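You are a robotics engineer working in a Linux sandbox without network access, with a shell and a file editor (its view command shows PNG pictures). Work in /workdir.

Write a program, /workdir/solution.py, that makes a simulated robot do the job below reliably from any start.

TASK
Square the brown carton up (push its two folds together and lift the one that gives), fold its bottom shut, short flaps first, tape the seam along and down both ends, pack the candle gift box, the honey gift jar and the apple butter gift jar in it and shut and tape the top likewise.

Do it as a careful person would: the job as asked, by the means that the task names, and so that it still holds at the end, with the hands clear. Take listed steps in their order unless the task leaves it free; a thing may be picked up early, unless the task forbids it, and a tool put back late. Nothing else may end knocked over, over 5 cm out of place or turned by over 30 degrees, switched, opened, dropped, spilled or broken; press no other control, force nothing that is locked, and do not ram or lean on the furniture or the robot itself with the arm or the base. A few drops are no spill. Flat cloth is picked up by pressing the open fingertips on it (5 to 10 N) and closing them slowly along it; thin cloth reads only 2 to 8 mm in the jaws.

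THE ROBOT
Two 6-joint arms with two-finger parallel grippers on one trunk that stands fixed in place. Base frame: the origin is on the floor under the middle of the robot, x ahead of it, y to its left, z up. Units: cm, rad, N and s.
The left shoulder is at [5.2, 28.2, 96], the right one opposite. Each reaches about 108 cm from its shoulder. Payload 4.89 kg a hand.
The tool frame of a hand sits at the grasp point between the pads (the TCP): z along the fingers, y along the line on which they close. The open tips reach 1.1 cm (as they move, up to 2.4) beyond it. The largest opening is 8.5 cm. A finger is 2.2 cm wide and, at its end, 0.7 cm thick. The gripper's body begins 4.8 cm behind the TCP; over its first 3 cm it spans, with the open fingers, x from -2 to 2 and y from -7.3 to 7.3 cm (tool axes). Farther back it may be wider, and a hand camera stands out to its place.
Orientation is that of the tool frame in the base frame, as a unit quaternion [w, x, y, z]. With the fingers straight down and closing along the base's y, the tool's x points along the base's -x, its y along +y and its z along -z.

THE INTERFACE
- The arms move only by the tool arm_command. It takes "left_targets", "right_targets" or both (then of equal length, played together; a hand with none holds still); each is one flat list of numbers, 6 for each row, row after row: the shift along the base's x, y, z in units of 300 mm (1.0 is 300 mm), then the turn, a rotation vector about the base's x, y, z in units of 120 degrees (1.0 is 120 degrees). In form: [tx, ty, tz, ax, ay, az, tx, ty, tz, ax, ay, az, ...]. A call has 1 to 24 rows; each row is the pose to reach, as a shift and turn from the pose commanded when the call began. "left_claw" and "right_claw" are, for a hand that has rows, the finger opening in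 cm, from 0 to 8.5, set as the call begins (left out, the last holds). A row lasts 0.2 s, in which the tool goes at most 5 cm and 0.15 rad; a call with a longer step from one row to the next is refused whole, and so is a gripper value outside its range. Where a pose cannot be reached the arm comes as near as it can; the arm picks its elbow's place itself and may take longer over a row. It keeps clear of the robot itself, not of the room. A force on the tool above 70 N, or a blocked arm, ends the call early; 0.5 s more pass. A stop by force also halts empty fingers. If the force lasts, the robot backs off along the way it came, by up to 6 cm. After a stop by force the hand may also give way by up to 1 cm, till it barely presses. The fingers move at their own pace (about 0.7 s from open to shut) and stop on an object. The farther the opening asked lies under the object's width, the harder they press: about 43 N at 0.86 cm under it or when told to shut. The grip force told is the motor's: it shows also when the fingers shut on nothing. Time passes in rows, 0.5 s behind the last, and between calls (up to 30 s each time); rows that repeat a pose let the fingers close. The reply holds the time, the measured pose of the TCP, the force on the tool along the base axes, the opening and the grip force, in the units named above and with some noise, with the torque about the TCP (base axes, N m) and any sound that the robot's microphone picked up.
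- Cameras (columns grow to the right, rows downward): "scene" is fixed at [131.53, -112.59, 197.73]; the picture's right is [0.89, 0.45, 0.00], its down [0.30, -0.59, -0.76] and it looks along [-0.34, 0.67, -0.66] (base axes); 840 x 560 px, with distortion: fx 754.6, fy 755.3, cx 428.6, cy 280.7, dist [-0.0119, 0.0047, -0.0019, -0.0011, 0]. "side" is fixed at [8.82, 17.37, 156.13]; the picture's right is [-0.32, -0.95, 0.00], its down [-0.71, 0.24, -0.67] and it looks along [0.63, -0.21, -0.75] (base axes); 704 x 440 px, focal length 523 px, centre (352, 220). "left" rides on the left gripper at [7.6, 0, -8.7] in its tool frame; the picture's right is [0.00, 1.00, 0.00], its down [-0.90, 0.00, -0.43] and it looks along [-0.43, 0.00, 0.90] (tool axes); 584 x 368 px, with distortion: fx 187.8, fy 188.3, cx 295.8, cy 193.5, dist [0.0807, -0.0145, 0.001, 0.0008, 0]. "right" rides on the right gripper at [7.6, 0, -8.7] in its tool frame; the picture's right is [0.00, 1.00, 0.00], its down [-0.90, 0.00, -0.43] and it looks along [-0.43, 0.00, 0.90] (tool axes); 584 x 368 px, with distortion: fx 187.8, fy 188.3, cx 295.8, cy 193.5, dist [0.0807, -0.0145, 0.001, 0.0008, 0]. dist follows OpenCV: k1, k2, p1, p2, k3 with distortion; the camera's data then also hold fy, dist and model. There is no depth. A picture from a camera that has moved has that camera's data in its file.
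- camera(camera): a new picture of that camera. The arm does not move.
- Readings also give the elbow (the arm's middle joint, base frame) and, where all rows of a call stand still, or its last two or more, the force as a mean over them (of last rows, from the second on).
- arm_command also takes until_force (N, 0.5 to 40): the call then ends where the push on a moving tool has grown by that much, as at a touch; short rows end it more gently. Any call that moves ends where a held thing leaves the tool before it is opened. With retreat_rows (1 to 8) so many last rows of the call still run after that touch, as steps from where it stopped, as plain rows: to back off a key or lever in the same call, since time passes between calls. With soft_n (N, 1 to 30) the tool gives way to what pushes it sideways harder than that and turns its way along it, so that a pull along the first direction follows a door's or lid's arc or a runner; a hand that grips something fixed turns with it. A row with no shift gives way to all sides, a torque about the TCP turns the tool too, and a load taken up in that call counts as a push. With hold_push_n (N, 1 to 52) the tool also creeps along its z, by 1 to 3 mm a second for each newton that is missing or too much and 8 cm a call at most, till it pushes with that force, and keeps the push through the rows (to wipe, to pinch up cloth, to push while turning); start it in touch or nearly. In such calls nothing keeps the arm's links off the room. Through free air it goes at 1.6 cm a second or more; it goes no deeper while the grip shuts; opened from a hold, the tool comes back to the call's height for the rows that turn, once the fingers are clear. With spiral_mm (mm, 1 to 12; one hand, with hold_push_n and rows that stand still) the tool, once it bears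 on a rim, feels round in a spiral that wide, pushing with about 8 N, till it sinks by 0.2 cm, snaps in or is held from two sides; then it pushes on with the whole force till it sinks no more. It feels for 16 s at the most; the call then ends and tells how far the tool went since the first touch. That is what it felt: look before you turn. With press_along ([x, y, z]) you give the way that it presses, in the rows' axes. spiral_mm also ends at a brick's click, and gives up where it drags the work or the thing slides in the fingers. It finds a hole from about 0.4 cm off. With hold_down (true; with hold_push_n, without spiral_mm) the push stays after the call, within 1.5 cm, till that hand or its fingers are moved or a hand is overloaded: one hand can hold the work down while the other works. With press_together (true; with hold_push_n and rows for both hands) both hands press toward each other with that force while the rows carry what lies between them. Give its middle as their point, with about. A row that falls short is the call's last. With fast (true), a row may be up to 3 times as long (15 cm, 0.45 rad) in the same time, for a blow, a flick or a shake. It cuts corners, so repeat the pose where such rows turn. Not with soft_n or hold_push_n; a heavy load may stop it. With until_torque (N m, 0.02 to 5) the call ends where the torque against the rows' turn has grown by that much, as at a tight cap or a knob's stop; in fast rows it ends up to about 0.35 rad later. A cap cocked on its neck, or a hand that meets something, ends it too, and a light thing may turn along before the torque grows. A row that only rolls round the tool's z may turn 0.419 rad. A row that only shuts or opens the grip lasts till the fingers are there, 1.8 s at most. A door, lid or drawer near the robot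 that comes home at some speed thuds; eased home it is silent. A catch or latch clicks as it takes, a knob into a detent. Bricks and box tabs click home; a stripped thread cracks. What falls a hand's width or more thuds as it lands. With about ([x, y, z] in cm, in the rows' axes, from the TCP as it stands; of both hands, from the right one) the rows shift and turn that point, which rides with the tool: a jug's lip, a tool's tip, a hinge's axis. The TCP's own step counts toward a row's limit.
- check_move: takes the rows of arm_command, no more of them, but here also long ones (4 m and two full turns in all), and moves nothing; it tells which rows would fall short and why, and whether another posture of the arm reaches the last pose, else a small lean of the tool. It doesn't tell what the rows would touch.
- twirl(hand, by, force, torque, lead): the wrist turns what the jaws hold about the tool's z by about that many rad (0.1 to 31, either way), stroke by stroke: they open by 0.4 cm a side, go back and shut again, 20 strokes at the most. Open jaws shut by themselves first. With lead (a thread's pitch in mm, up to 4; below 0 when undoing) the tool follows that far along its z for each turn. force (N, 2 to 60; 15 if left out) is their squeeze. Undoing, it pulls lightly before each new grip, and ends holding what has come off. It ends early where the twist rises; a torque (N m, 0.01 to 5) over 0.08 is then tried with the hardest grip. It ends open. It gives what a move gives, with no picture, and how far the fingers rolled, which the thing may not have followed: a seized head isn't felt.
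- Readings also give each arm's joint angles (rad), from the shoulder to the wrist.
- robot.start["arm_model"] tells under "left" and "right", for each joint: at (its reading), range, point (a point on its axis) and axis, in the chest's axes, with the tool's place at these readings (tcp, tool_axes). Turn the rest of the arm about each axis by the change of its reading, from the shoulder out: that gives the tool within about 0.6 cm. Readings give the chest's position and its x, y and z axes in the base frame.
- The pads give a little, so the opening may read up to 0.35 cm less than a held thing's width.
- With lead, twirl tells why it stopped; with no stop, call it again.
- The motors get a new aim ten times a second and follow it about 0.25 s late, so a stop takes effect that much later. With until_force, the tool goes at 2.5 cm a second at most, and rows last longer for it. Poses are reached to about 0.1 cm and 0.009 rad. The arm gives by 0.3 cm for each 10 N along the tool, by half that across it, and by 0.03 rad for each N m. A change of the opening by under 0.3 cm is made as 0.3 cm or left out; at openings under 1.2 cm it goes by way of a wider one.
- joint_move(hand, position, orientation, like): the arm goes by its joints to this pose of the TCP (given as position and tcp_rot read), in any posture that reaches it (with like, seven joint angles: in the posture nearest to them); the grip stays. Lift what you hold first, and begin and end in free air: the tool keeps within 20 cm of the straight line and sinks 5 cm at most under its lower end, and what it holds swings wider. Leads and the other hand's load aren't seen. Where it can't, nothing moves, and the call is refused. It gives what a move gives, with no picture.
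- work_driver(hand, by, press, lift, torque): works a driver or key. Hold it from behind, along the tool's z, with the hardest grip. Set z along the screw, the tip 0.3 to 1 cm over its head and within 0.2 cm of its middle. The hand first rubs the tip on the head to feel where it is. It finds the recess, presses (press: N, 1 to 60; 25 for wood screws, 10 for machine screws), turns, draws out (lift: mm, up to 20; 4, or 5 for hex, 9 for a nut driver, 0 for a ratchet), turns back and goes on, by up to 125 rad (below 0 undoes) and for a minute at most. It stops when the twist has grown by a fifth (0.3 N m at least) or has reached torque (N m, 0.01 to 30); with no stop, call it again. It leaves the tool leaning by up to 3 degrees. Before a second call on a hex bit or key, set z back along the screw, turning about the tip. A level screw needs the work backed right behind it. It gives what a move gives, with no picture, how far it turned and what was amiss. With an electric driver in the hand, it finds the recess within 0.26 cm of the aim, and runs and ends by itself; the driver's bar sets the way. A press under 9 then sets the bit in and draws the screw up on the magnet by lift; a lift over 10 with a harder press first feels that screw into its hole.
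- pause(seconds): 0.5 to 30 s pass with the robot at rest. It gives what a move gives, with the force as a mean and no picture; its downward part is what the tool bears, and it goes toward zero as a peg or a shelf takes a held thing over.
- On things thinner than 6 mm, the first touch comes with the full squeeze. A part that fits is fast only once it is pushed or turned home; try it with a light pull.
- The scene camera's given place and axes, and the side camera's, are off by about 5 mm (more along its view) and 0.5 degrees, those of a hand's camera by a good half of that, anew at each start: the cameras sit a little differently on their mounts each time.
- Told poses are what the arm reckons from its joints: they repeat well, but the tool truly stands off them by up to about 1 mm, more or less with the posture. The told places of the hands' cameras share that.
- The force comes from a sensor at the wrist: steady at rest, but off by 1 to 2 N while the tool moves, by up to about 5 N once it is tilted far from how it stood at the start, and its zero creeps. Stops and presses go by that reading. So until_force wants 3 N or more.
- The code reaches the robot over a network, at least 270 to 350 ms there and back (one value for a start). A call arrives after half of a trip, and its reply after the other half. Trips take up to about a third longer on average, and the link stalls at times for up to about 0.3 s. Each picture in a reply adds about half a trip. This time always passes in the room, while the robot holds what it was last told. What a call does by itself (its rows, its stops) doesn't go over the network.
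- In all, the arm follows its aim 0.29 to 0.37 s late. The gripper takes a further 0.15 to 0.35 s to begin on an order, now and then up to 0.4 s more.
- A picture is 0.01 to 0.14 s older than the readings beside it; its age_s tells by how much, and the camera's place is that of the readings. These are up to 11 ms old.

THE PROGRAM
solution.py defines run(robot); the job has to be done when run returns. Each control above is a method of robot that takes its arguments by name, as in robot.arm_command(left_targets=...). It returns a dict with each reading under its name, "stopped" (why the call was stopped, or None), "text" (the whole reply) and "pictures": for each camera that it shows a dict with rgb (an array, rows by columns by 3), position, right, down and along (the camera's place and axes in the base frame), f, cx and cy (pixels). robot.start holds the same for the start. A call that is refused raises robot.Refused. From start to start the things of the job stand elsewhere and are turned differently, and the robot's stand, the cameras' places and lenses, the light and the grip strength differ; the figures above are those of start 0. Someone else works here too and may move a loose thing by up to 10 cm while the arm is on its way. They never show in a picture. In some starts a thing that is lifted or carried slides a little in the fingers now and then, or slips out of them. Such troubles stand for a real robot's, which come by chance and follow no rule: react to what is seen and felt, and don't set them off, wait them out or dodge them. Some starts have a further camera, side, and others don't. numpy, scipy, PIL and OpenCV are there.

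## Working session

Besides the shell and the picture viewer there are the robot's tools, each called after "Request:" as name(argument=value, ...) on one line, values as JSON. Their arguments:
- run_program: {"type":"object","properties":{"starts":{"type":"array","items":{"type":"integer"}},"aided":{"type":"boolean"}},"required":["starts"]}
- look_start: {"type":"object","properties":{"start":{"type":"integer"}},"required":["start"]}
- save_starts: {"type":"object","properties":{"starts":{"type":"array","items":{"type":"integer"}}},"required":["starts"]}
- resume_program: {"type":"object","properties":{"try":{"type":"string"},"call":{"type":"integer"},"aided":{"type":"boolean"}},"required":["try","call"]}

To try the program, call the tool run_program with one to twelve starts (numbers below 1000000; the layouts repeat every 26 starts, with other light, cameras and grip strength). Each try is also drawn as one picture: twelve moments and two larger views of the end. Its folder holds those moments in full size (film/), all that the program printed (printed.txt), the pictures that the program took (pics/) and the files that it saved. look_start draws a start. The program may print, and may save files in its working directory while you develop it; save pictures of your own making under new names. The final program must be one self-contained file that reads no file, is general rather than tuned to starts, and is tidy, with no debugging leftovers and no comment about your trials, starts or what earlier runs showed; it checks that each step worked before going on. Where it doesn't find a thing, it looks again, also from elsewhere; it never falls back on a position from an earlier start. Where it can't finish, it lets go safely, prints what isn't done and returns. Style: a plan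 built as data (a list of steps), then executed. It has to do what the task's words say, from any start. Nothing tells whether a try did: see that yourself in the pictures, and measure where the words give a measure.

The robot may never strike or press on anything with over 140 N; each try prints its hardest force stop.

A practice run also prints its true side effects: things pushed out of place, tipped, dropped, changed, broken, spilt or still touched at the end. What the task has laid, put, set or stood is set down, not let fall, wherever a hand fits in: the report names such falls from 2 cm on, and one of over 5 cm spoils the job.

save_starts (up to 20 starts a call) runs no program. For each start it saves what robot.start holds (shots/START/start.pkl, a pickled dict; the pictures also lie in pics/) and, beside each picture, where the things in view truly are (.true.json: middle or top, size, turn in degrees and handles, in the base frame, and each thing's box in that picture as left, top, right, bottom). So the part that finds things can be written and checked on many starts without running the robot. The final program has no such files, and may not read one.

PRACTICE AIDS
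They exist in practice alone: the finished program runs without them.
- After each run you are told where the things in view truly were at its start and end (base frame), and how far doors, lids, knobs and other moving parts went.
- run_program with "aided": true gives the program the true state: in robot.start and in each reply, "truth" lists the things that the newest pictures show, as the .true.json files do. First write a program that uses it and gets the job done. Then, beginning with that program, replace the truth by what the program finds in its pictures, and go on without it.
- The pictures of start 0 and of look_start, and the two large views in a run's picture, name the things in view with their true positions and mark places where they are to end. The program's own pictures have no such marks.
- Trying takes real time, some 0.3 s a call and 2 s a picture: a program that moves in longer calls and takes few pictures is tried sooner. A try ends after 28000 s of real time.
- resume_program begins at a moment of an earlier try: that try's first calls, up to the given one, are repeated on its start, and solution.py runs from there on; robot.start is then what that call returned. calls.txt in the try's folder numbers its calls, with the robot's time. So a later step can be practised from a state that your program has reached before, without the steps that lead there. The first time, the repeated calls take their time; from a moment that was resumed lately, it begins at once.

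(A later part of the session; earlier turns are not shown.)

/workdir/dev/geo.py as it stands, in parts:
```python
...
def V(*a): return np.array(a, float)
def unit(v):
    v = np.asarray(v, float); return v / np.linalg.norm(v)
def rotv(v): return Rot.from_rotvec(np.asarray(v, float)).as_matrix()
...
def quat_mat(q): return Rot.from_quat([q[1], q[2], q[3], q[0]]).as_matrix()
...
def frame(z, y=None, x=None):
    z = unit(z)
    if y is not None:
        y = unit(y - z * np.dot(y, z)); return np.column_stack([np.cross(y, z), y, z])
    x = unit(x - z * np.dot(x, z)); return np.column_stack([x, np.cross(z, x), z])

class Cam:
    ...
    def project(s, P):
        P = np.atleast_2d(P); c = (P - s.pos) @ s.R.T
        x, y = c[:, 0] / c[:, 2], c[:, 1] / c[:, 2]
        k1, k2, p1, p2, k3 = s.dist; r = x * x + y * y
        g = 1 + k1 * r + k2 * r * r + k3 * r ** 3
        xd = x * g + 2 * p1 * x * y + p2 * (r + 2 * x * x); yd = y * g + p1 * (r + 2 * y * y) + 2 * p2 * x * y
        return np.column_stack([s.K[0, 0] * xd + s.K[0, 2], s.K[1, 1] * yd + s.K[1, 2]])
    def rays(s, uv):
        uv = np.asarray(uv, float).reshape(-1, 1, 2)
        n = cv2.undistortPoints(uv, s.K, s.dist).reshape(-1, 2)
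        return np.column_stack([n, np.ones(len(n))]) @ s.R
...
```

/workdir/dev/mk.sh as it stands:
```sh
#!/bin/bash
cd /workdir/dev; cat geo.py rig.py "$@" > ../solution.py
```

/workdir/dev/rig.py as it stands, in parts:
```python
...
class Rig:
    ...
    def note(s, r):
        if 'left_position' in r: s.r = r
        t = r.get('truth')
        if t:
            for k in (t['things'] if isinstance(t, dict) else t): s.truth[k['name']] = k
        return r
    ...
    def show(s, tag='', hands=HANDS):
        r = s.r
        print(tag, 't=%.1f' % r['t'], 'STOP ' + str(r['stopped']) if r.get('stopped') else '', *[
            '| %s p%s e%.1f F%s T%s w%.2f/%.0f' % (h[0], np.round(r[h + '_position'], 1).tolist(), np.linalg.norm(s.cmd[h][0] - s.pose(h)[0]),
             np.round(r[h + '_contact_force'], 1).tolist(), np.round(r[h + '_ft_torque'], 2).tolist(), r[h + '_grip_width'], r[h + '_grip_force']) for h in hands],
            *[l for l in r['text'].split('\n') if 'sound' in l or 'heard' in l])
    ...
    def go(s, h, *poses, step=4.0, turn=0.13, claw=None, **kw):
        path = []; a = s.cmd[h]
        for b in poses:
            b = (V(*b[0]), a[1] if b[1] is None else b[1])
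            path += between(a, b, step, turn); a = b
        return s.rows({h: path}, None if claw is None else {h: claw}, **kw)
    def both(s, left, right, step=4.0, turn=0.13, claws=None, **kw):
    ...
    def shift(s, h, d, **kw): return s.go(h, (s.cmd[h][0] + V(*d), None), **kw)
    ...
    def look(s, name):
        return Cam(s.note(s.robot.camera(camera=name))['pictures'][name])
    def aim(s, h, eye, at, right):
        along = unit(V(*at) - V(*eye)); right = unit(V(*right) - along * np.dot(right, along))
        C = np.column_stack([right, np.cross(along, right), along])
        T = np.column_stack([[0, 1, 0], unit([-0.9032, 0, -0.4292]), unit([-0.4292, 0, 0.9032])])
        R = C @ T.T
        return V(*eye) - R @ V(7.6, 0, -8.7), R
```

Request:
run_program(starts=[4], aided=true)

```text
start 4: the program ran to its end; ended at 3 s after 2 calls; force stops 0; side effects: none; picture: runs/003_start4/film.png
truly, at the start (base frame, cm): brown carton middle [38.5, -50.5, 74.2], turned -88.0 degrees; candle gift box middle [45.9, -13.2, 75.6], turned -161.0 degrees; brown carton inside top [33.5, -50.7, 81.8], turned -88.0 degrees; honey gift jar middle [47.9, -29.1, 77.0], turned 128.0 degrees; apple butter gift jar middle [35.1, -27.9, 77.0], turned 146.0 degrees; brown carton left wall middle [38.4, -47.0, 74.8], turned to 2.0 degrees (shut 90.0, open 0.0); brown carton left top flap middle [47.4, -46.7, 74.8], turned to 0.0 degrees (shut 90.0, open 0.0); brown carton front top flap middle [47.9, -50.2, 74.2], turned to 0.0 degrees (shut 90.0, open 0.0); brown carton left bottom flap middle [29.4, -47.4, 74.8], turned to 0.0 degrees (shut 90.0, open 0.0); brown carton front bottom flap middle [29.1, -50.9, 74.2], turned to 0.0 degrees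 (shut 90.0, open 0.0); brown carton back wall middle [39.0, -65.5, 75.1], turned to 178.0 degrees (shut 90.0, open 0.0); brown carton back top flap middle [48.4, -65.2, 75.1], turned to 0.0 degrees (shut 90.0, open 0.0); brown carton back bottom flap middle [29.7, -65.9, 75.1], turned to 0.0 degrees (shut 90.0, open 0.0); brown carton right wall middle [39.2, -69.0, 74.4], turned to 2.0 degrees (shut 90.0, open 0.0); brown carton right top flap middle [48.1, -68.7, 74.4], turned to -0.0 degrees (shut 90.0, open 0.0); brown carton right bottom flap middle [30.2, -69.4, 74.4], turned to -0.0 degrees (shut 90.0, open 0.0)
truly, at the end (base frame, cm): brown carton middle [38.5, -50.5, 74.2], turned -88.0 degrees; candle gift box middle [45.9, -13.2, 75.6], turned -161.0 degrees; brown carton inside top [33.5, -50.7, 81.8], turned -88.0 degrees; honey gift jar middle [47.9, -29.1, 77.0], turned 128.0 degrees; apple butter gift jar middle [35.1, -27.9, 77.0], turned 146.0 degrees; red tape gun middle [44.2, -86.0, 76.9], turned 7.0 degrees; brown carton right top flap middle [48.1, -68.7, 74.4], turned to -0.0 degrees (shut 90.0, open 0.0); brown carton right wall middle [39.2, -69.0, 74.4], turned to 2.0 degrees (shut 90.0, open 0.0); brown carton back top flap middle [48.4, -65.2, 75.1], turned to 0.0 degrees (shut 90.0, open 0.0); brown carton back wall middle [39.0, -65.5, 75.1], turned to 178.0 degrees (shut 90.0, open 0.0); brown carton right bottom flap middle [30.2, -69.4, 74.4], turned to -0.0 degrees (shut 90.0, open 0.0); brown carton back bottom flap middle [29.7, -65.9, 75.1], turned to 0.0 degrees (shut 90.0, open 0.0); leaflet middle [74.7, -66.3, 87.3], turned -81.0 degrees; brown carton front top flap middle [47.9, -50.2, 74.2], turned to 0.0 degrees (shut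 90.0, open 0.0); brown carton left top flap middle [47.4, -46.7, 74.8], turned to 0.0 degrees (shut 90.0, open 0.0); brown carton left wall middle [38.4, -47.0, 74.8], turned to 2.0 degrees (shut 90.0, open 0.0)
truly, parts that move: brown carton left wall turns from 90 (shut) to 0 (open) degrees: 2 at the start, 2 to 2 on the way, 2 at the end; brown carton left top flap turns from 90 (shut) to 0 (open) degrees: 0 at the start, 0 to 0 on the way, 0 at the end; brown carton front top flap turns from 90 (shut) to 0 (open) degrees: 0 at the start, 0 to 0 on the way, 0 at the end; brown carton left bottom flap turns from 90 (shut) to 0 (open) degrees: 0 at the start, 0 to 0 on the way, 0 at the end; brown carton front bottom flap turns from 90 (shut) to 0 (open) degrees: 0 at the start, 0 to 0 on the way, 0 at the end; brown carton back wall turns from 90 (shut) to 0 (open) degrees: 178 at the start, 178 to 178 on the way, 178 at the end; brown carton back top flap turns from 90 (shut) to 0 (open) degrees: 0 at the start, 0 to 0 on the way, 0 at the end; brown carton back bottom flap turns from 90 (shut) to 0 (open) degrees: 0 at the start, 0 to 0 on the way, 0 at the end
, 81.8], 'size': [20.8, 13.8], 'yaw': -88.0}, {'name': 'honey gift jar', 'centre': [47.9, -29.1, 77.0], 'size': [5.4, 5.3, 6.0], 'yaw': 128.0, 'tilt': 0, 'foot_top_z': [74.0, 80.0]}, {'name': 'apple butter gift jar', 'centre': [35.1, -27.9, 77.0], 'size': [5.4, 5.3, 6.0], 'yaw': 146.0, 'tilt': 0, 'foot_top_z': [74.0, 80.0]}, {'name': 'red tape gun', 'centre': [44.2, -86.0, 76.9], 'size': [30.7, 12.5, 5.8], 'yaw': 7.0, 'tilt': 0, 'foot_top_z': [74.0, 79.8], 'handles': [[35.1, -88.8, 76.9]]}, {'name': 'brown carton right top flap', 'centre': [48.1, -68.7, 74.4], 'handles': [[51.1, -68.6, 74.4]], 'moves':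 'turns', 'axis': [0.04, -1.0, 0.03], 'pivot': [44.3, -68.8, 74.4], 'now': -0.0, 'shut_open': [90.0, 0.0]}, {'name': 'brown carton right wall', 'centre': [39.2, -69.0, 74.4], 'moves': 'turns', 'axis': [-1.0, -0.04, 0.0], 'pivot': [38.9, -61.5, 74.3], 'now': 2.0, 'shut_open': [90.0, 0.0]}, {'name': 'brown carton back top flap', 'centre': [48.4, -65.2, 75.1], 'handles': [[51.4, -65.1, 75.1]], 'moves': 'turns', 'axis': [-0.04, 1.0, 0.0], 'pivot': [44.6, -65.3, 75.1], 'now': 0.0, 'shut_open': [90.0, 0.0]}, {'name': 'brown carton back wall', 'centre': [39.0, -65.5, 75.1], 'moves': 'turns', 'axis': [-1.0, -0.04, 0.0], 'pivot': [39.4, -76.5, 74.9], 'now': 178.0, 'shut_open': [90.0, 0.0]}, {'name': 'brown carton right bottom flap', 'centre': [30.2, -69.4, 74.4], 'handles': [[27.1, -67.1, 74.4]], 'moves': 'turns', 'axis': [-0.04, 1.0, -0.03], 'pivot': [34.0, -69.2, 74.4], 'now': -0.0, 'shut_open': [90.0, 0.0]}, {'name': 'brown carton back bottom flap', 'centre': [29.7, -65.9, 75.1], 'handles': [[26.8, -69.5, 75.1]], 'moves': 'turns', 'axis': [0.04, -1.0, 0.0], 'pivot': [33.5, -65.7, 75.1], 'now': 0.0, 'shut_open': [90.0, 0.0]}, {'name': 'leaflet', 'centre': [74.7, -66.3, 87.3], 'size': [42.0, 19.3, 26.5], 'yaw': -81.0, 'tilt': 0, 'foot_top_z': [74.0, 100.5]}, {'name': 'brown carton front top flap', 'centre': [47.9, -50.2, 74.2], 'handles': [[50.8, -50.1, 74.2]], 'moves': 'turns', 'axis': [0.04, -1.0, 0.0], 'pivot': [44.1, -50.3, 74.2], 'now': 0.0, 'shut_open': [90.0, 0.0]}, {'name': 'brown carton left top flap', 'centre': [47.4, -46.7, 74.8], 'handles': [[50.3, -46.6, 74.8]], 'moves': 'turns', 'axis': [-0.04, 1.0, -0.03], 'pivot': [43.5, -46.8, 74.8], 'now': 0.0, 'shut_open': [90.0, 0.0]}, {'name': 'brown carton left wall', 'centre': [38.4, -47.0, 74.8], 'moves': 'turns', 'axis':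 [-1.0, -0.04, 0.0], 'pivot': [38.6, -54.5, 74.9], 'now': 2.0, 'shut_open': [90.0, 0.0]}]
```

```bash
cd /workdir; ls -R runs/003_start4 | head -40; cut -c1-400 runs/003_start4/printed.txt | head -30; cat runs/003_start4/calls.txt | cut -c1-200
```

```text
runs/003_start4:
calls.txt
film
film.png
pics
printed.txt
solution.py

runs/003_start4/film:
00_0s.png
01_0s.png
02_0s.png
03_0s.png
04_0s.png
05_0s.png
06_3s.png
07_3s.png
08_3s.png
09_3s.png
10_3s.png
11_3s.png

runs/003_start4/pics:
000_left.json
000_left.png
000_right.json
000_right.png
000_scene.json
000_scene.png
000_side.json
000_side.png
002_right.json
002_right.png
/workdir/runs/003_start4 True
t: 2.3
left_position: [46.73, -7.94, 104.73]
left_tcp_rot: [-0.001, -0.001, 1.0, 0.0]
left_contact_force: [-0.1, -0.2, -0.3]
left_ft_torque: [0.02, -0.01, 0.0]
left_grip_width: 8.52
left_grip_force: 0.0
left_joint angles: [0.677, 0.347, 0.0, 1.403, 1.749, 1.569, 0.677]
left_elbow: [16.91, 32.41, 135.99]
right_position: [44.97, -75.03, 100.0]
right_tcp_rot: [0.0, -0.001, 1.0, 0.001]
right_contact_force: [0.3, 0.1, 0.0]
right_ft_torque: [-0.02, 0.07, -0.02]
right_grip_width: 8.52
right_grip_force: 0.0
right_joint angles: [-0.969, 0.066, 0.0, 1.874, 1.939, 1.571, -0.97]
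right_elbow: [8.2, -43.9, 138.41]
right joints allow a turn about the tool's z of: [4.014, -2.094]
chest position: [-0.01, -0.02, 96.01]
chest axes: [[1.0, 0.0, 0.0], [0.0, 1.0, 0.0001], [0.0, -0.0001, 1.0]] ['stopped', 'text', 't', 'left_position', 'left_tcp_rot', 'left_contact_force', 'left_ft_torque', 'left_grip_width', 'left_grip_force', 'left_joint angles', 'left_elbow', 'right_position', 'right_tcp_rot', 'right_contact_force', 'right_ft_torque', 'right_grip_width', 'right_grip_force', 'right_joint angles', 'right_elbow', "rig
[{'name': 'brown carton', 'centre': [38.5, -50.5, 74.2], 'size': [22.0, 11.1, 0.4], 'yaw': -88.0, 'tilt': 0, 'foot_top_z': [74.0, 74.3]}, {'name': 'candle gift box', 'centre': [45.9, -13.2, 75.6], 'size': [12.0, 4.8, 3.2], 'yaw': -161.0, 'tilt': 0, 'foot_top_z': [74.0, 77.2]}, {'name': 'brown carton inside', 'top': [33.5, -50.7, 81.8], 'size': [20.8, 13.8], 'yaw': -88.0}, {'name': 'honey gift jar'
1 2.3 s arm_command
2 2.6 s camera
```

```bash
cd /workdir/dev; cat > e1.py <<'EOF'
def run(robot):
    g = Rig(robot)
    def view(eye, at, right):
        p, R = g.aim('right', eye, at, right)
        g.go('right', (g.cmd['right'][0] + V(0,0,5), None), (p + V(0,0,5), R), (p, R)); g.show('v', ['right'])
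        g.look('right')
    view((47,-85,97), (47,-85,74), (0,1,0))
    view((56,-88,94), (56,-88,74), (0,1,0))
    view((36,-88,94), (36,-88,74), (0,1,0))
    view((53,-74,88), (54,-88,76), (1,0,0))
    view((40,-74,88), (40,-88,76), (1,0,0))
    view((53,-88,94), (53,-88,74), (1,0,0))
    view((53,-88,94), (53,-88,74), (-1,0.5,0))
    view((54,-101,88), (54,-88,76), (-1,0.1,0))
    view((40,-101,88), (40,-88,76), (-1,0.1,0))
EOF
./mk.sh e1.py
cat > sheet.py <<'EOF'
import sys,glob,cv2,numpy as np,os
# usage: sheet.py run_dir pattern cols scale [first last]
d=sys.argv[1]
if d=='last': d=sorted(glob.glob('/workdir/runs/*'),key=os.path.getmtime)[-1]
elif not os.path.isdir(d): d=sorted(glob.glob('/workdir/runs/%s*'%d))[-1]
pat=sys.argv[2]; cols=int(sys.argv[3]); sc=float(sys.argv[4])
fs=sorted(f for p in pat.split(',') for f in glob.glob(f'{d}/pics/*{p}.png') if not os.path.basename(f).startswith('000'))
fs.sort(key=lambda f:int(os.path.basename(f).split('_')[0]))
if len(sys.argv)>5: fs=fs[int(sys.argv[5]):(int(sys.argv[6]) if len(sys.argv)>6 else None)]
ims=[]
for f in fs:
    im=cv2.imread(f); im=cv2.resize(im,None,fx=sc,fy=sc,interpolation=cv2.INTER_CUBIC if sc>1 else cv2.INTER_AREA)
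    cv2.putText(im,os.path.basename(f)[:-4],(5,18),0,0.6,(0,255,255),2); ims.append(im)
H=max(i.shape[0] for i in ims); W=max(i.shape[1] for i in ims)
ims=[cv2.copyMakeBorder(i,0,H-i.shape[0],0,W-i.shape[1],0) for i in ims]
while len(ims)%cols: ims.append(ims[0]*0)
cv2.imwrite('/workdir/tmp/a.png',np.vstack([np.hstack(ims[i:i+cols]) for i in range(0,len(ims),cols)]))
print(d,len(fs))
EOF
```

```text
(no output)
```

Request:
run_program(starts=[4])

```text
start 4: the program ran to its end; ended at 37 s after 19 calls; force stops 0; side effects: none; picture: runs/004_start4/film.png
truly, at the start (base frame, cm): brown carton middle [38.5, -50.5, 74.2], turned -88.0 degrees; candle gift box middle [45.9, -13.2, 75.6], turned -161.0 degrees; brown carton inside top [33.5, -50.7, 81.8], turned -88.0 degrees; honey gift jar middle [47.9, -29.1, 77.0], turned 128.0 degrees; apple butter gift jar middle [35.1, -27.9, 77.0], turned 146.0 degrees; brown carton left wall middle [38.4, -47.0, 74.8], turned to 2.0 degrees (shut 90.0, open 0.0); brown carton left top flap middle [47.4, -46.7, 74.8], turned to 0.0 degrees (shut 90.0, open 0.0); brown carton front top flap middle [47.9, -50.2, 74.2], turned to 0.0 degrees (shut 90.0, open 0.0); brown carton left bottom flap middle [29.4, -47.4, 74.8], turned to 0.0 degrees (shut 90.0, open 0.0); brown carton front bottom flap middle [29.1, -50.9, 74.2], turned to 0.0 degrees (shut 90.0, open 0.0); brown carton back wall middle [39.0, -65.5, 75.1], turned to 178.0 degrees (shut 90.0, open 0.0); brown carton back top flap middle [48.4, -65.2, 75.1], turned to 0.0 degrees (shut 90.0, open 0.0); brown carton back bottom flap middle [29.7, -65.9, 75.1], turned to 0.0 degrees (shut 90.0, open 0.0); brown carton right wall middle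 [39.2, -69.0, 74.4], turned to 2.0 degrees (shut 90.0, open 0.0); brown carton right top flap middle [48.1, -68.7, 74.4], turned to -0.0 degrees (shut 90.0, open 0.0); brown carton right bottom flap middle [30.2, -69.4, 74.4], turned to -0.0 degrees (shut 90.0, open 0.0)
truly, at the end (base frame, cm): brown carton middle [38.5, -50.5, 74.2], turned -88.0 degrees; candle gift box middle [45.9, -13.2, 75.6], turned -161.0 degrees; brown carton inside top [33.5, -50.7, 81.8], turned -88.0 degrees; honey gift jar middle [47.9, -29.1, 77.0], turned 128.0 degrees; apple butter gift jar middle [35.1, -27.9, 77.0], turned 146.0 degrees; red tape gun middle [44.2, -86.0, 76.9], turned 7.0 degrees; brown carton right wall middle [39.2, -69.0, 74.4], turned to 2.0 degrees (shut 90.0, open 0.0); brown carton right bottom flap middle [30.2, -69.4, 74.4], turned to -0.0 degrees (shut 90.0, open 0.0); brown carton back wall middle [39.0, -65.5, 75.1], turned to 178.0 degrees (shut 90.0, open 0.0); brown carton back top flap middle [48.4, -65.2, 75.1], turned to 0.0 degrees (shut 90.0, open 0.0); brown carton back bottom flap middle [29.7, -65.9, 75.1], turned to 0.0 degrees (shut 90.0, open 0.0); leaflet middle [74.7, -66.3, 87.3], turned -81.0 degrees; brown carton front top flap middle [47.9, -50.2, 74.2], turned to 0.0 degrees (shut 90.0, open 0.0); brown carton front bottom flap middle [29.1, -50.9, 74.2], turned to 0.0 degrees (shut 90.0, open 0.0); brown carton left wall middle [38.4, -47.0, 74.8], turned to 2.0 degrees (shut 90.0, open 0.0)
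truly, parts that move: brown carton left wall turns from 90 (shut) to 0 (open) degrees: 2 at the start, 2 to 2 on the way, 2 at the end; brown carton left top flap turns from 90 (shut) to 0 (open) degrees: 0 at the start, 0 to 0 on the way, 0 at the end; brown carton front top flap turns from 90 (shut) to 0 (open) degrees: 0 at the start, 0 to 0 on the way, 0 at the end; brown carton left bottom flap turns from 90 (shut) to 0 (open) degrees: 0 at the start, 0 to 0 on the way, 0 at the end; brown carton front bottom flap turns from 90 (shut) to 0 (open) degrees: 0 at the start, 0 to 0 on the way, 0 at the end; brown carton back wall turns from 90 (shut) to 0 (open) degrees: 178 at the start, 178 to 178 on the way, 178 at the end; brown carton back top flap turns from 90 (shut) to 0 (open) degrees: 0 at the start, 0 to 0 on the way, 0 at the end; brown carton back bottom flap turns from 90 (shut) to 0 (open) degrees: 0 at the start, 0 to 0 on the way, 0 at the end
v t=3.9  | r p[50.1, -85.0, 85.9] e0.0 F[-0.6, -1.0, -0.3] T[0.11, -0.06, -0.05] w8.52/0
v t=6.7  | r p[59.1, -88.0, 82.9] e0.1 F[-0.3, -0.9, -0.1] T[0.11, -0.02, -0.05] w8.52/0
v t=10.0  | r p[39.0, -88.0, 83.0] e0.1 F[-0.7, -0.6, -0.2] T[0.07, -0.06, -0.05] w8.52/0
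v t=15.0  | r p[53.6, -84.5, 83.2] e0.0 F[-0.6, -0.8, -0.7] T[0.07, -0.06, 0.05] w8.52/0
v t=18.2  | r p[40.0, -84.5, 83.2] e0.0 F[-0.9, -1.0, -0.5] T[0.11, -0.09, 0.06] w8.52/0
v t=21.9  | r p[53.0, -91.2, 82.9] e0.1 F[0.0, 0.6, 1.2] T[-0.19, 0.01, 0.02] w8.52/0
v t=29.3  | r p[54.4, -85.2, 82.9] e0.0 F[-0.6, -1.5, -1.3] T[0.12, -0.01, 0.0] w8.52/0
v t=33.2  | r p[54.2, -90.7, 82.8] e0.1 F[0.0, 0.6, 1.1] T[-0.16, 0.02, 0.01] w8.52/0
v t=36.2  | r p[40.2, -90.7, 82.8] e0.0 F[0.4, 0.7, 0.8] T[-0.14, 0.05, 0.02] w8.52/0
```

```bash
cd /workdir/dev; python3 sheet.py last right 3 1.1
```

```text
/workdir/runs/004_start4 9
```

View /workdir/tmp/a.png

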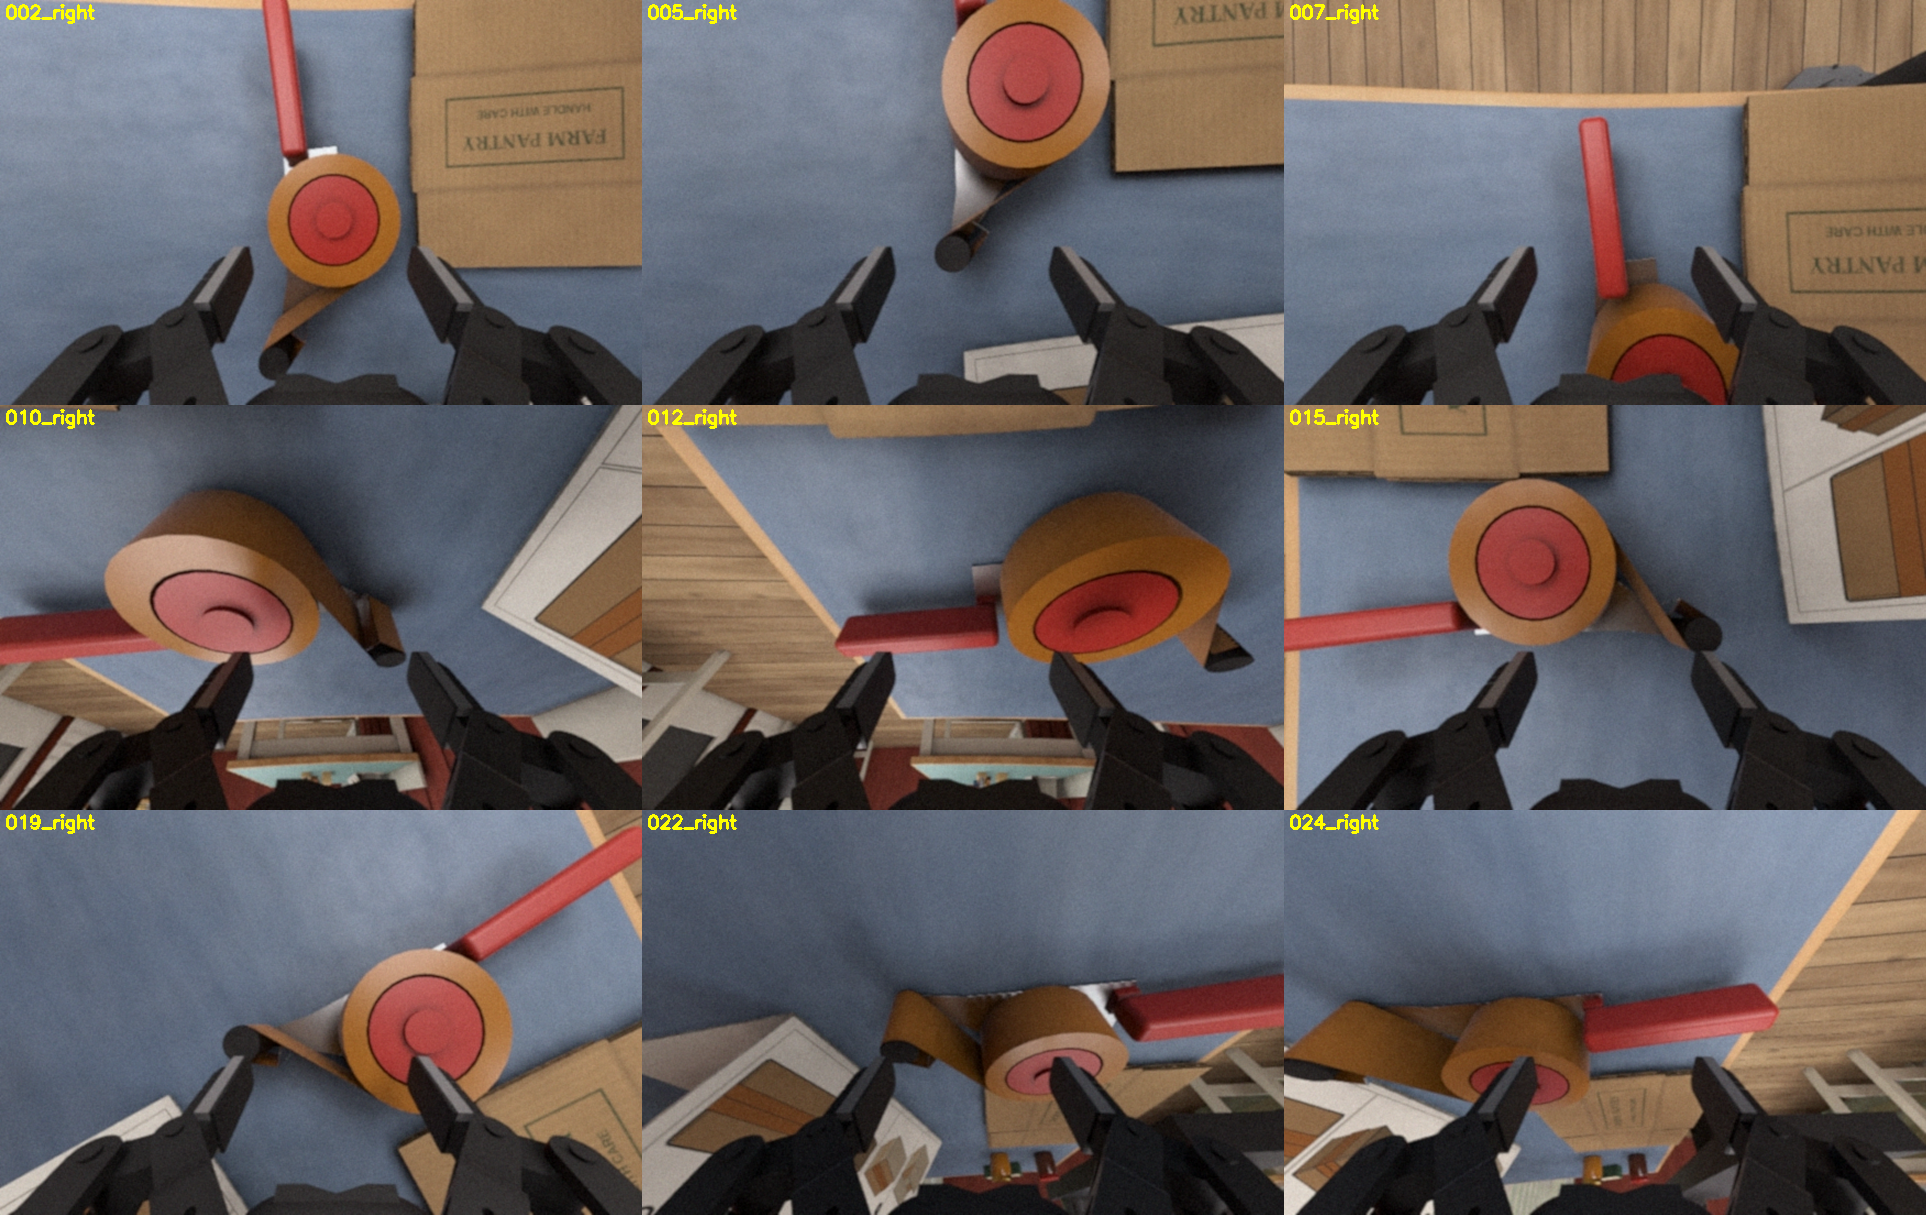

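```bash
cd /workdir/dev; python3 -c "
from geo import *
import json
def cam(n):
    p=json.load(open(f'../runs/004_start4/pics/{n}_right.json')); p['rgb']=cv2.imread(f'../runs/004_start4/pics/{n}_right.png'); return Cam(p)
outs=[]
for n,(x,y) in (('005',(290,215)),('015',(370,195)),('010',(345,200)),('022',(255,200)),('012',(520,210)),('019',(235,215))):
    im=cam(n).rgb[y-45:y+45,x-55:x+55].astype(float)
    im=(255*(im/255)**0.55).astype(np.uint8)
    outs.append(cv2.resize(im,None,fx=5,fy=5,interpolation=cv2.INTER_CUBIC))
cv2.imwrite('../tmp/a.png',np.vstack([np.hstack(outs[:3]),np.hstack(outs[3:])]))
"
```

```text
(no output)
```

View /workdir/tmp/a.png

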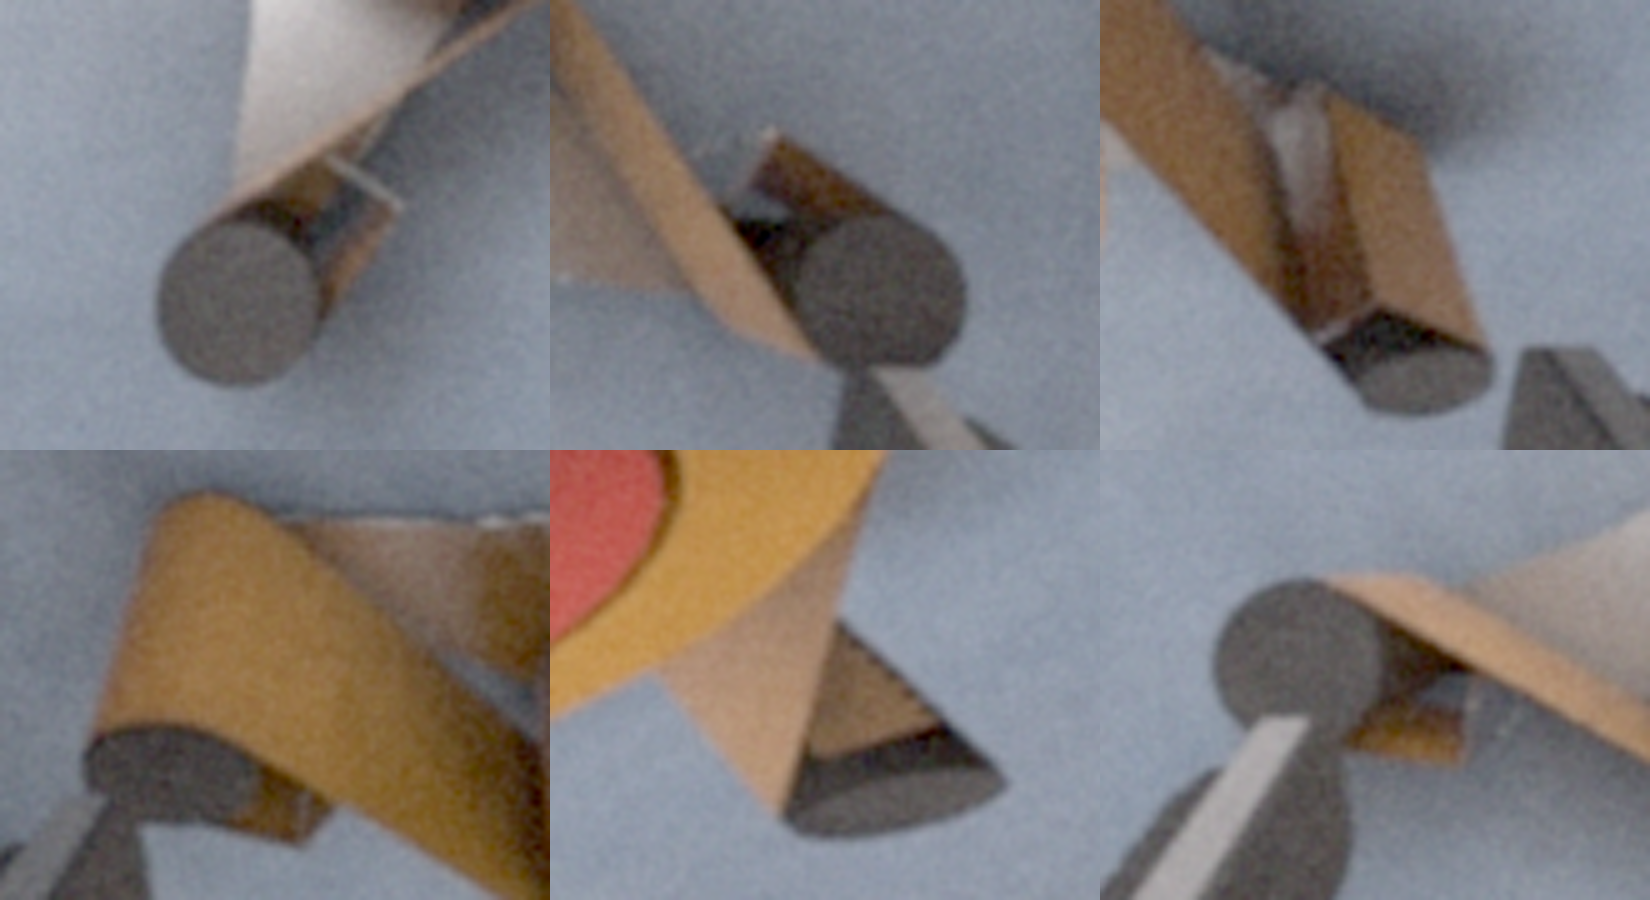

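```bash
cd /workdir/dev; python3 -c "
from geo import *
import json
def cam(n):
    p=json.load(open(f'../runs/004_start4/pics/{n}_right.json')); p['rgb']=cv2.imread(f'../runs/004_start4/pics/{n}_right.png'); return Cam(p)
def tri(obs):
    A=np.zeros((3,3));b=np.zeros(3)
    for n,uv in obs:
        c=cam(n); d=unit(c.rays([uv])[0]); M=np.eye(3)-np.outer(d,d); A+=M; b+=M@c.pos
    P=np.linalg.solve(A,b); return P,[np.round(cam(n).project(P)[0]-uv,1).tolist() for n,uv in obs]
def z(x0,y0,u,v): return (x0-55+(u+.5)/5-.5,y0-45+(v+.5)/5-.5)
yaw=math.radians(7); Rg=rotv([0,0,yaw]); o=V(35.1,-88.8,74)
def pr(name,obs):
    P,e=tri(obs); print(name,np.round(Rg.T@(P-o),2),e)
pr('roller top',[('005',z(290,215,238,303)),('015',z(370,195,880-550,295)),('010',z(345,200,1422-1100,378)),('019',z(235,215,1300-1100,665-450)),('022',z(255,200,173,775-450))])
pr('blade top',[('005',z(290,215,402,208)),('010',z(345,200,1380-1100,307)),('022',z(255,200,303,848-450))])
pr('blade root',[('005',z(290,215,330,160)),('010',z(345,200,1318-1100,340))])
s=1.1
pr('hub',[('002',(334/s,220/s)),('005',((1026-642)/s,82/s)),('015',((1533-1284)/s,(563-405)/s)),('019',(427/s,(1032-810)/s))])
outs=[]
for n,zz in (('002',79.3),('007',78.6),('015',79.3),('005',79.3),('002',74.2),('005',74.2)):
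    c=cam(n); res=0.04
    X,Y=np.meshgrid(np.arange(-8,28,res),np.arange(12,-4,-res))
    P=np.column_stack([X.ravel(),Y.ravel(),np.full(X.size,zz-74)])@Rg.T+o
    uv=c.project(P).astype(np.float32)
    im=cv2.remap(c.rgb,uv[:,0].reshape(X.shape),uv[:,1].reshape(X.shape),cv2.INTER_CUBIC)
    for x in range(-8,28,2):
        for y in range(-4,13,2): cv2.circle(im,(int((x+8)/res),int((12-y)/res)),3 if x%10==0 and y%10==0 else 1,(0,255,0),-1)
    cv2.putText(im,f'{n} {zz}',(5,20),0,0.6,(0,255,255),2)
    outs.append(im)
cv2.imwrite('../tmp/a.png',np.vstack([np.hstack(outs[i:i+2]) for i in (0,2,4)]))
"
```

```text
roller top [23.59 -3.27  5.4 ] [[-1.4, 3.0], [-5.5, 0.5], [-2.4, -0.3], [-0.9, 3.1], [-2.4, 1.5]]
blade top [22.38 -0.55  5.4 ] [[-1.0, 2.1], [-4.4, -2.0], [-1.9, 2.5]]
blade root [21.56 -1.44  5.62] [[0.7, 2.6], [-2.5, 0.3]]
hub [12.82  2.89  6.17] [[-0.7, 0.2], [-1.8, 0.9], [-4.8, -0.7], [-2.6, 3.6]]
```

View /workdir/tmp/a.png

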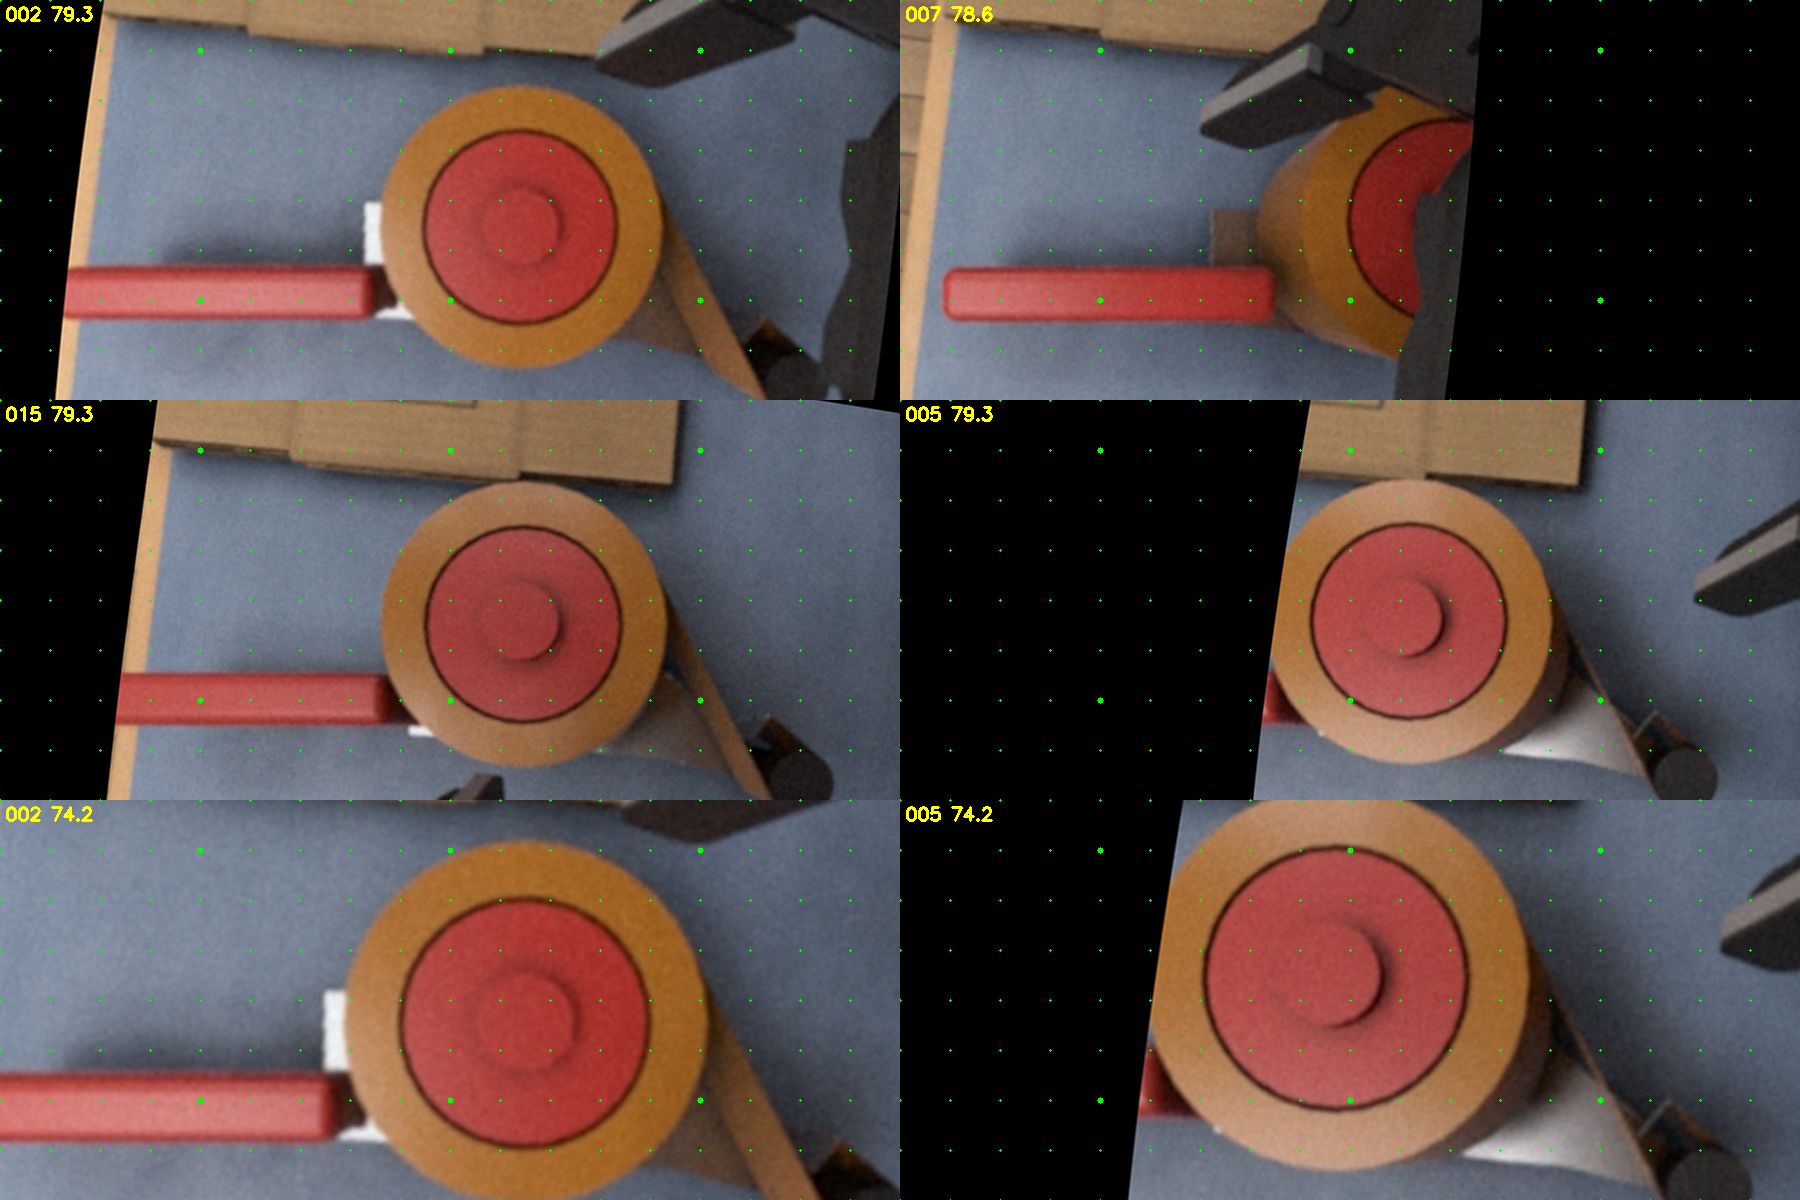

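```bash
cd /workdir/dev; cat > kin.py <<'EOF'
UP = V(0, 0, 1)
LIMITS = np.array([[-2.967, 2.967], [-1.658, 1.955], [0.035, 2.862], [-1.152, 4.765], [-2.967, 2.967], [-3.054, 3.054]])
MIRROR = np.diag([1.0, -1.0, 1.0])

def ik(h, p, R, wrist=1):
    if h == 'left': p, R = MIRROR @ p, MIRROR @ R @ MIRROR
    x, z = R[:, 0], R[:, 2]
    w2 = p - 24.2 * z - V(6, -42, 96)
    r = math.hypot(w2[0], w2[1])
    if r < 14: return None, -99
    q1 = math.atan2(w2[1], w2[0]) - math.asin(13.4 / r)
    e = V(math.cos(q1), math.sin(q1), 0); n = V(-e[1], e[0], 0)
    q5 = wrist * math.acos(np.clip(z @ n, -1, 1))
    psi = math.atan2(-wrist * (z @ e), -wrist * z[2])
    m = e * math.cos(psi) - UP * math.sin(psi)
    q6 = math.atan2(np.cross(-m, x) @ z, -m @ x)
    a, b = w2 @ e - 10 * (m @ e), w2[2] - 10 * m[2]
    d = math.hypot(a, b)
    q3 = math.acos(np.clip((d * d - 42.5 ** 2 - 39.2 ** 2) / (2 * 42.5 * 39.2), -1, 1))
    q2 = math.atan2(a, b) - math.atan2(39.2 * math.sin(q3), 42.5 + 39.2 * math.cos(q3))
    q4 = (q2 + q3 - psi + 1.33) % (2 * math.pi) - 1.33
    return V(q1, q2, q3, q4, q5, q6), 81.7 - d
EOF
cat > dbg.py <<'EOF'
def tr(g, tag=''):
    T = g.truth; r = g.r.get('truth') or []
    now = {t['name'] for t in r}
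    def a(n):
        n = 'brown carton ' + n
        return ('%.0f' % T[n]['now'] + ('' if n in now else '?')) if n in T else '-'
    c = T.get('brown carton', {})
    print('   TRUE', tag, 'wall', a('right wall'), a('left wall'), 'bot LRFB', *[a(s + ' bottom flap') for s in ('left', 'right', 'front', 'back')],
          'top LRFB', *[a(s + ' top flap') for s in ('left', 'right', 'front', 'back')], 'c', c.get('centre'), c.get('yaw'), c.get('tilt'), '' if 'brown carton' in now else '?')
def pq(g, h, p, R):
    q, m = ik(h, V(*p), R); print('   ik', h, np.round(q, 2), round(m, 1))
import sys, io
_out = open('log.txt', 'w')
def print(*a, **k):
    _out.write(' '.join(str(x) for x in a) + '\n'); _out.flush()
EOF
cat > mk.sh <<'EOF'
#!/bin/bash
cd /workdir/dev; cat geo.py kin.py rig.py dbg.py "$@" > ../solution.py
EOF
cat > lg.sh <<'EOF'
#!/bin/bash
d=$(ls -dt /workdir/runs/*/ | head -1); echo $d; cat $d/log.txt | cut -c1-${1:-260}
EOF
chmod +x lg.sh
python3 -c "
exec(open('geo.py').read()); exec(open('kin.py').read())
print(ik('left',V(65.04, 25.35, 101.52),quat_mat([0,0,1,0])),ik('right',V(44.97, -75.03, 100.0),quat_mat([0,0,1,0])))
"
cat > e2.py <<'EOF'
def run(robot):
    g = Rig(robot); tr(g)
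    c = g.truth['brown carton']; yaw = math.radians(c['yaw']); O = V(*c['centre'][:2], 74)
    u = V(math.cos(yaw), math.sin(yaw), 0); v = np.cross(UP, u)
    b = math.radians(25)
    RL = frame(u * math.sin(b) - UP * math.cos(b), y=-np.cross(u, UP))
    b = math.radians(25)
    RR = frame(v * math.sin(b) - UP * math.cos(b), x=u)
    pL = O + u * -14.0 + UP * 4; pR = O + u * 28.5 + UP * 5 - v * 1
    pq(g, 'left', pL, RL); pq(g, 'right', pR, RR)
    g.both([(pL + UP * 10, RL), (pL, RL)], [(pR + UP * 10, RR), (pR, RR)], claws={'left': 5, 'right': 0}); g.show('pre')
    g.shift('left', (0, 0, -4), step=0.3, until_force=4); g.show('L down')
    g.shift('left', (0, 0, 0.25)); g.show()
    g.shift('right', (0, 0, -4), step=0.3, until_force=4); g.show('R down')
    g.shift('right', (0, 0, 0.25)); g.show()
    g.look('side')
    g.shift('right', -u * 5, step=0.25, until_force=12); g.show('push'); tr(g)
    g.look('side'); g.look('left'); g.look('right')
    p0 = g.cmd['right'][0]
    for th in (6, 12, 20, 30, 45, 60, 75, 90):
        t = math.radians(th)
        g.go('right', (p0 + u * (15 * (math.cos(t) - 1) - 0.2) + UP * 15 * math.sin(t) * (1 if th < 20 else 0.9), None), step=0.7); g.show(th); tr(g)
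        if th in (20, 60, 90): g.look('side')
    g.shift('right', u * 6, step=0.7); g.show('back'); tr(g)
    g.look('side')
    g.note(robot.pause(seconds=5)); tr(g)
EOF
./mk.sh e2.py
```

```text
(array([0.05465355, 0.29191936, 1.56282955, 1.85474891, 1.57079633,
       0.05465355]), 23.65316529278374) (array([-0.96849951,  0.06503767,  1.87671161,  1.94174928,  1.57079633,
       -0.96849951]), 33.33260806426031)
```

Request:
run_program(starts=[0], aided=true)

```text
start 0: the program ran to its end; ended at 45 s after 24 calls; force stops 0; side effects: gift carton left is still touched; picture: runs/005_start0/film.png
truly, at the start (base frame, cm): brown carton middle [76.7, -4.6, 74.2], turned -45.0 degrees; candle gift box middle [64.0, 22.7, 75.6], turned 66.0 degrees; brown carton inside top [73.2, -8.1, 81.8], turned -45.0 degrees; honey gift jar middle [59.3, -0.3, 77.0], turned 151.0 degrees; apple butter gift jar middle [46.3, 17.0, 77.0], turned 174.0 degrees; brown carton back bottom flap middle [80.7, -21.8, 75.1], turned to 0.0 degrees (shut 90.0, open 0.0); brown carton right bottom flap middle [83.4, -24.0, 74.4], turned to -0.0 degrees (shut 90.0, open 0.0); brown carton front bottom flap middle [70.1, -11.2, 74.2], turned to 0.0 degrees (shut 90.0, open 0.0); brown carton back wall middle [87.3, -15.2, 75.1], turned to 178.0 degrees (shut 90.0, open 0.0); brown carton left bottom flap middle [67.9, -8.5, 74.8], turned to 0.0 degrees (shut 90.0, open 0.0); brown carton right wall middle [89.8, -17.7, 74.4], turned to 2.0 degrees (shut 90.0, open 0.0); brown carton left top flap middle [80.6, 4.2, 74.8], turned to 0.0 degrees (shut 90.0, open 0.0); brown carton left wall middle [74.2, -2.1, 74.8], turned to 2.0 degrees (shut 90.0,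 open 0.0); brown carton front top flap middle [83.4, 2.0, 74.2], turned to 0.0 degrees (shut 90.0, open 0.0); brown carton back top flap middle [94.0, -8.6, 75.1], turned to 0.0 degrees (shut 90.0, open 0.0); brown carton right top flap middle [96.2, -11.3, 74.4], turned to -0.0 degrees (shut 90.0, open 0.0)
truly, at the end (base frame, cm): brown carton middle [74.6, -2.6, 74.2], turned -45.0 degrees; candle gift box middle [64.0, 22.7, 75.6], turned 66.0 degrees; brown carton inside top [71.1, -6.1, 81.8], turned -45.0 degrees; honey gift jar middle [58.6, 0.3, 77.0], turned 148.0 degrees; apple butter gift jar middle [46.3, 17.0, 77.0], turned 174.0 degrees; brown carton left wall middle [72.1, -0.1, 74.8], turned to 2.0 degrees (shut 90.0, open 0.0); brown carton left top flap middle [78.5, 6.2, 74.8], turned to 0.0 degrees (shut 90.0, open 0.0); brown carton left bottom flap middle [65.8, -6.5, 74.8], turned to -0.0 degrees (shut 90.0, open 0.0); brown carton front top flap middle [81.3, 4.0, 74.2], turned to 0.0 degrees (shut 90.0, open 0.0); brown carton front bottom flap middle [68.0, -9.2, 74.2], turned to 0.0 degrees (shut 90.0, open 0.0); brown carton back wall middle [85.2, -13.2, 75.1], turned to 178.0 degrees (shut 90.0, open 0.0); brown carton right wall middle [87.7, -15.7, 74.4], turned to 2.0 degrees (shut 90.0, open 0.0); brown carton back bottom flap middle [78.5, -19.8, 75.1], turned to 0.0 degrees (shut 90.0, open 0.0); brown carton right bottom flap middle [81.3, -22.1, 74.4], turned to -0.0 degrees (shut 90.0, open 0.0); brown carton back top flap middle [91.9, -6.6, 75.1], turned to 0.0 degrees (shut 90.0, open 0.0); brown carton right top flap middle [94.1, -9.4, 74.4], turned to -0.0 degrees (shut 90.0, open 0.0)
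truly, parts that move: brown carton back bottom flap turns from 90 (shut) to 0 (open) degrees: 0 at the start, 0 to 0 on the way, 0 at the end; brown carton right bottom flap turns from 90 (shut) to 0 (open) degrees: -0 at the start, -0 to -0 on the way, -0 at the end; brown carton front bottom flap turns from 90 (shut) to 0 (open) degrees: 0 at the start, 0 to 0 on the way, 0 at the end; brown carton back wall turns from 90 (shut) to 0 (open) degrees: 178 at the start, 178 to 178 on the way, 178 at the end; brown carton left bottom flap turns from 90 (shut) to 0 (open) degrees: 0 at the start, 0 to 0 on the way, -0 at the end; brown carton right wall turns from 90 (shut) to 0 (open) degrees: 2 at the start, 2 to 2 on the way, 2 at the end; brown carton left top flap turns from 90 (shut) to 0 (open) degrees: 0 at the start, 0 to 0 on the way, 0 at the end; brown carton left wall turns from 90 (shut) to 0 (open) degrees: 2 at the start, 2 to 2 on the way, 2 at the end
```

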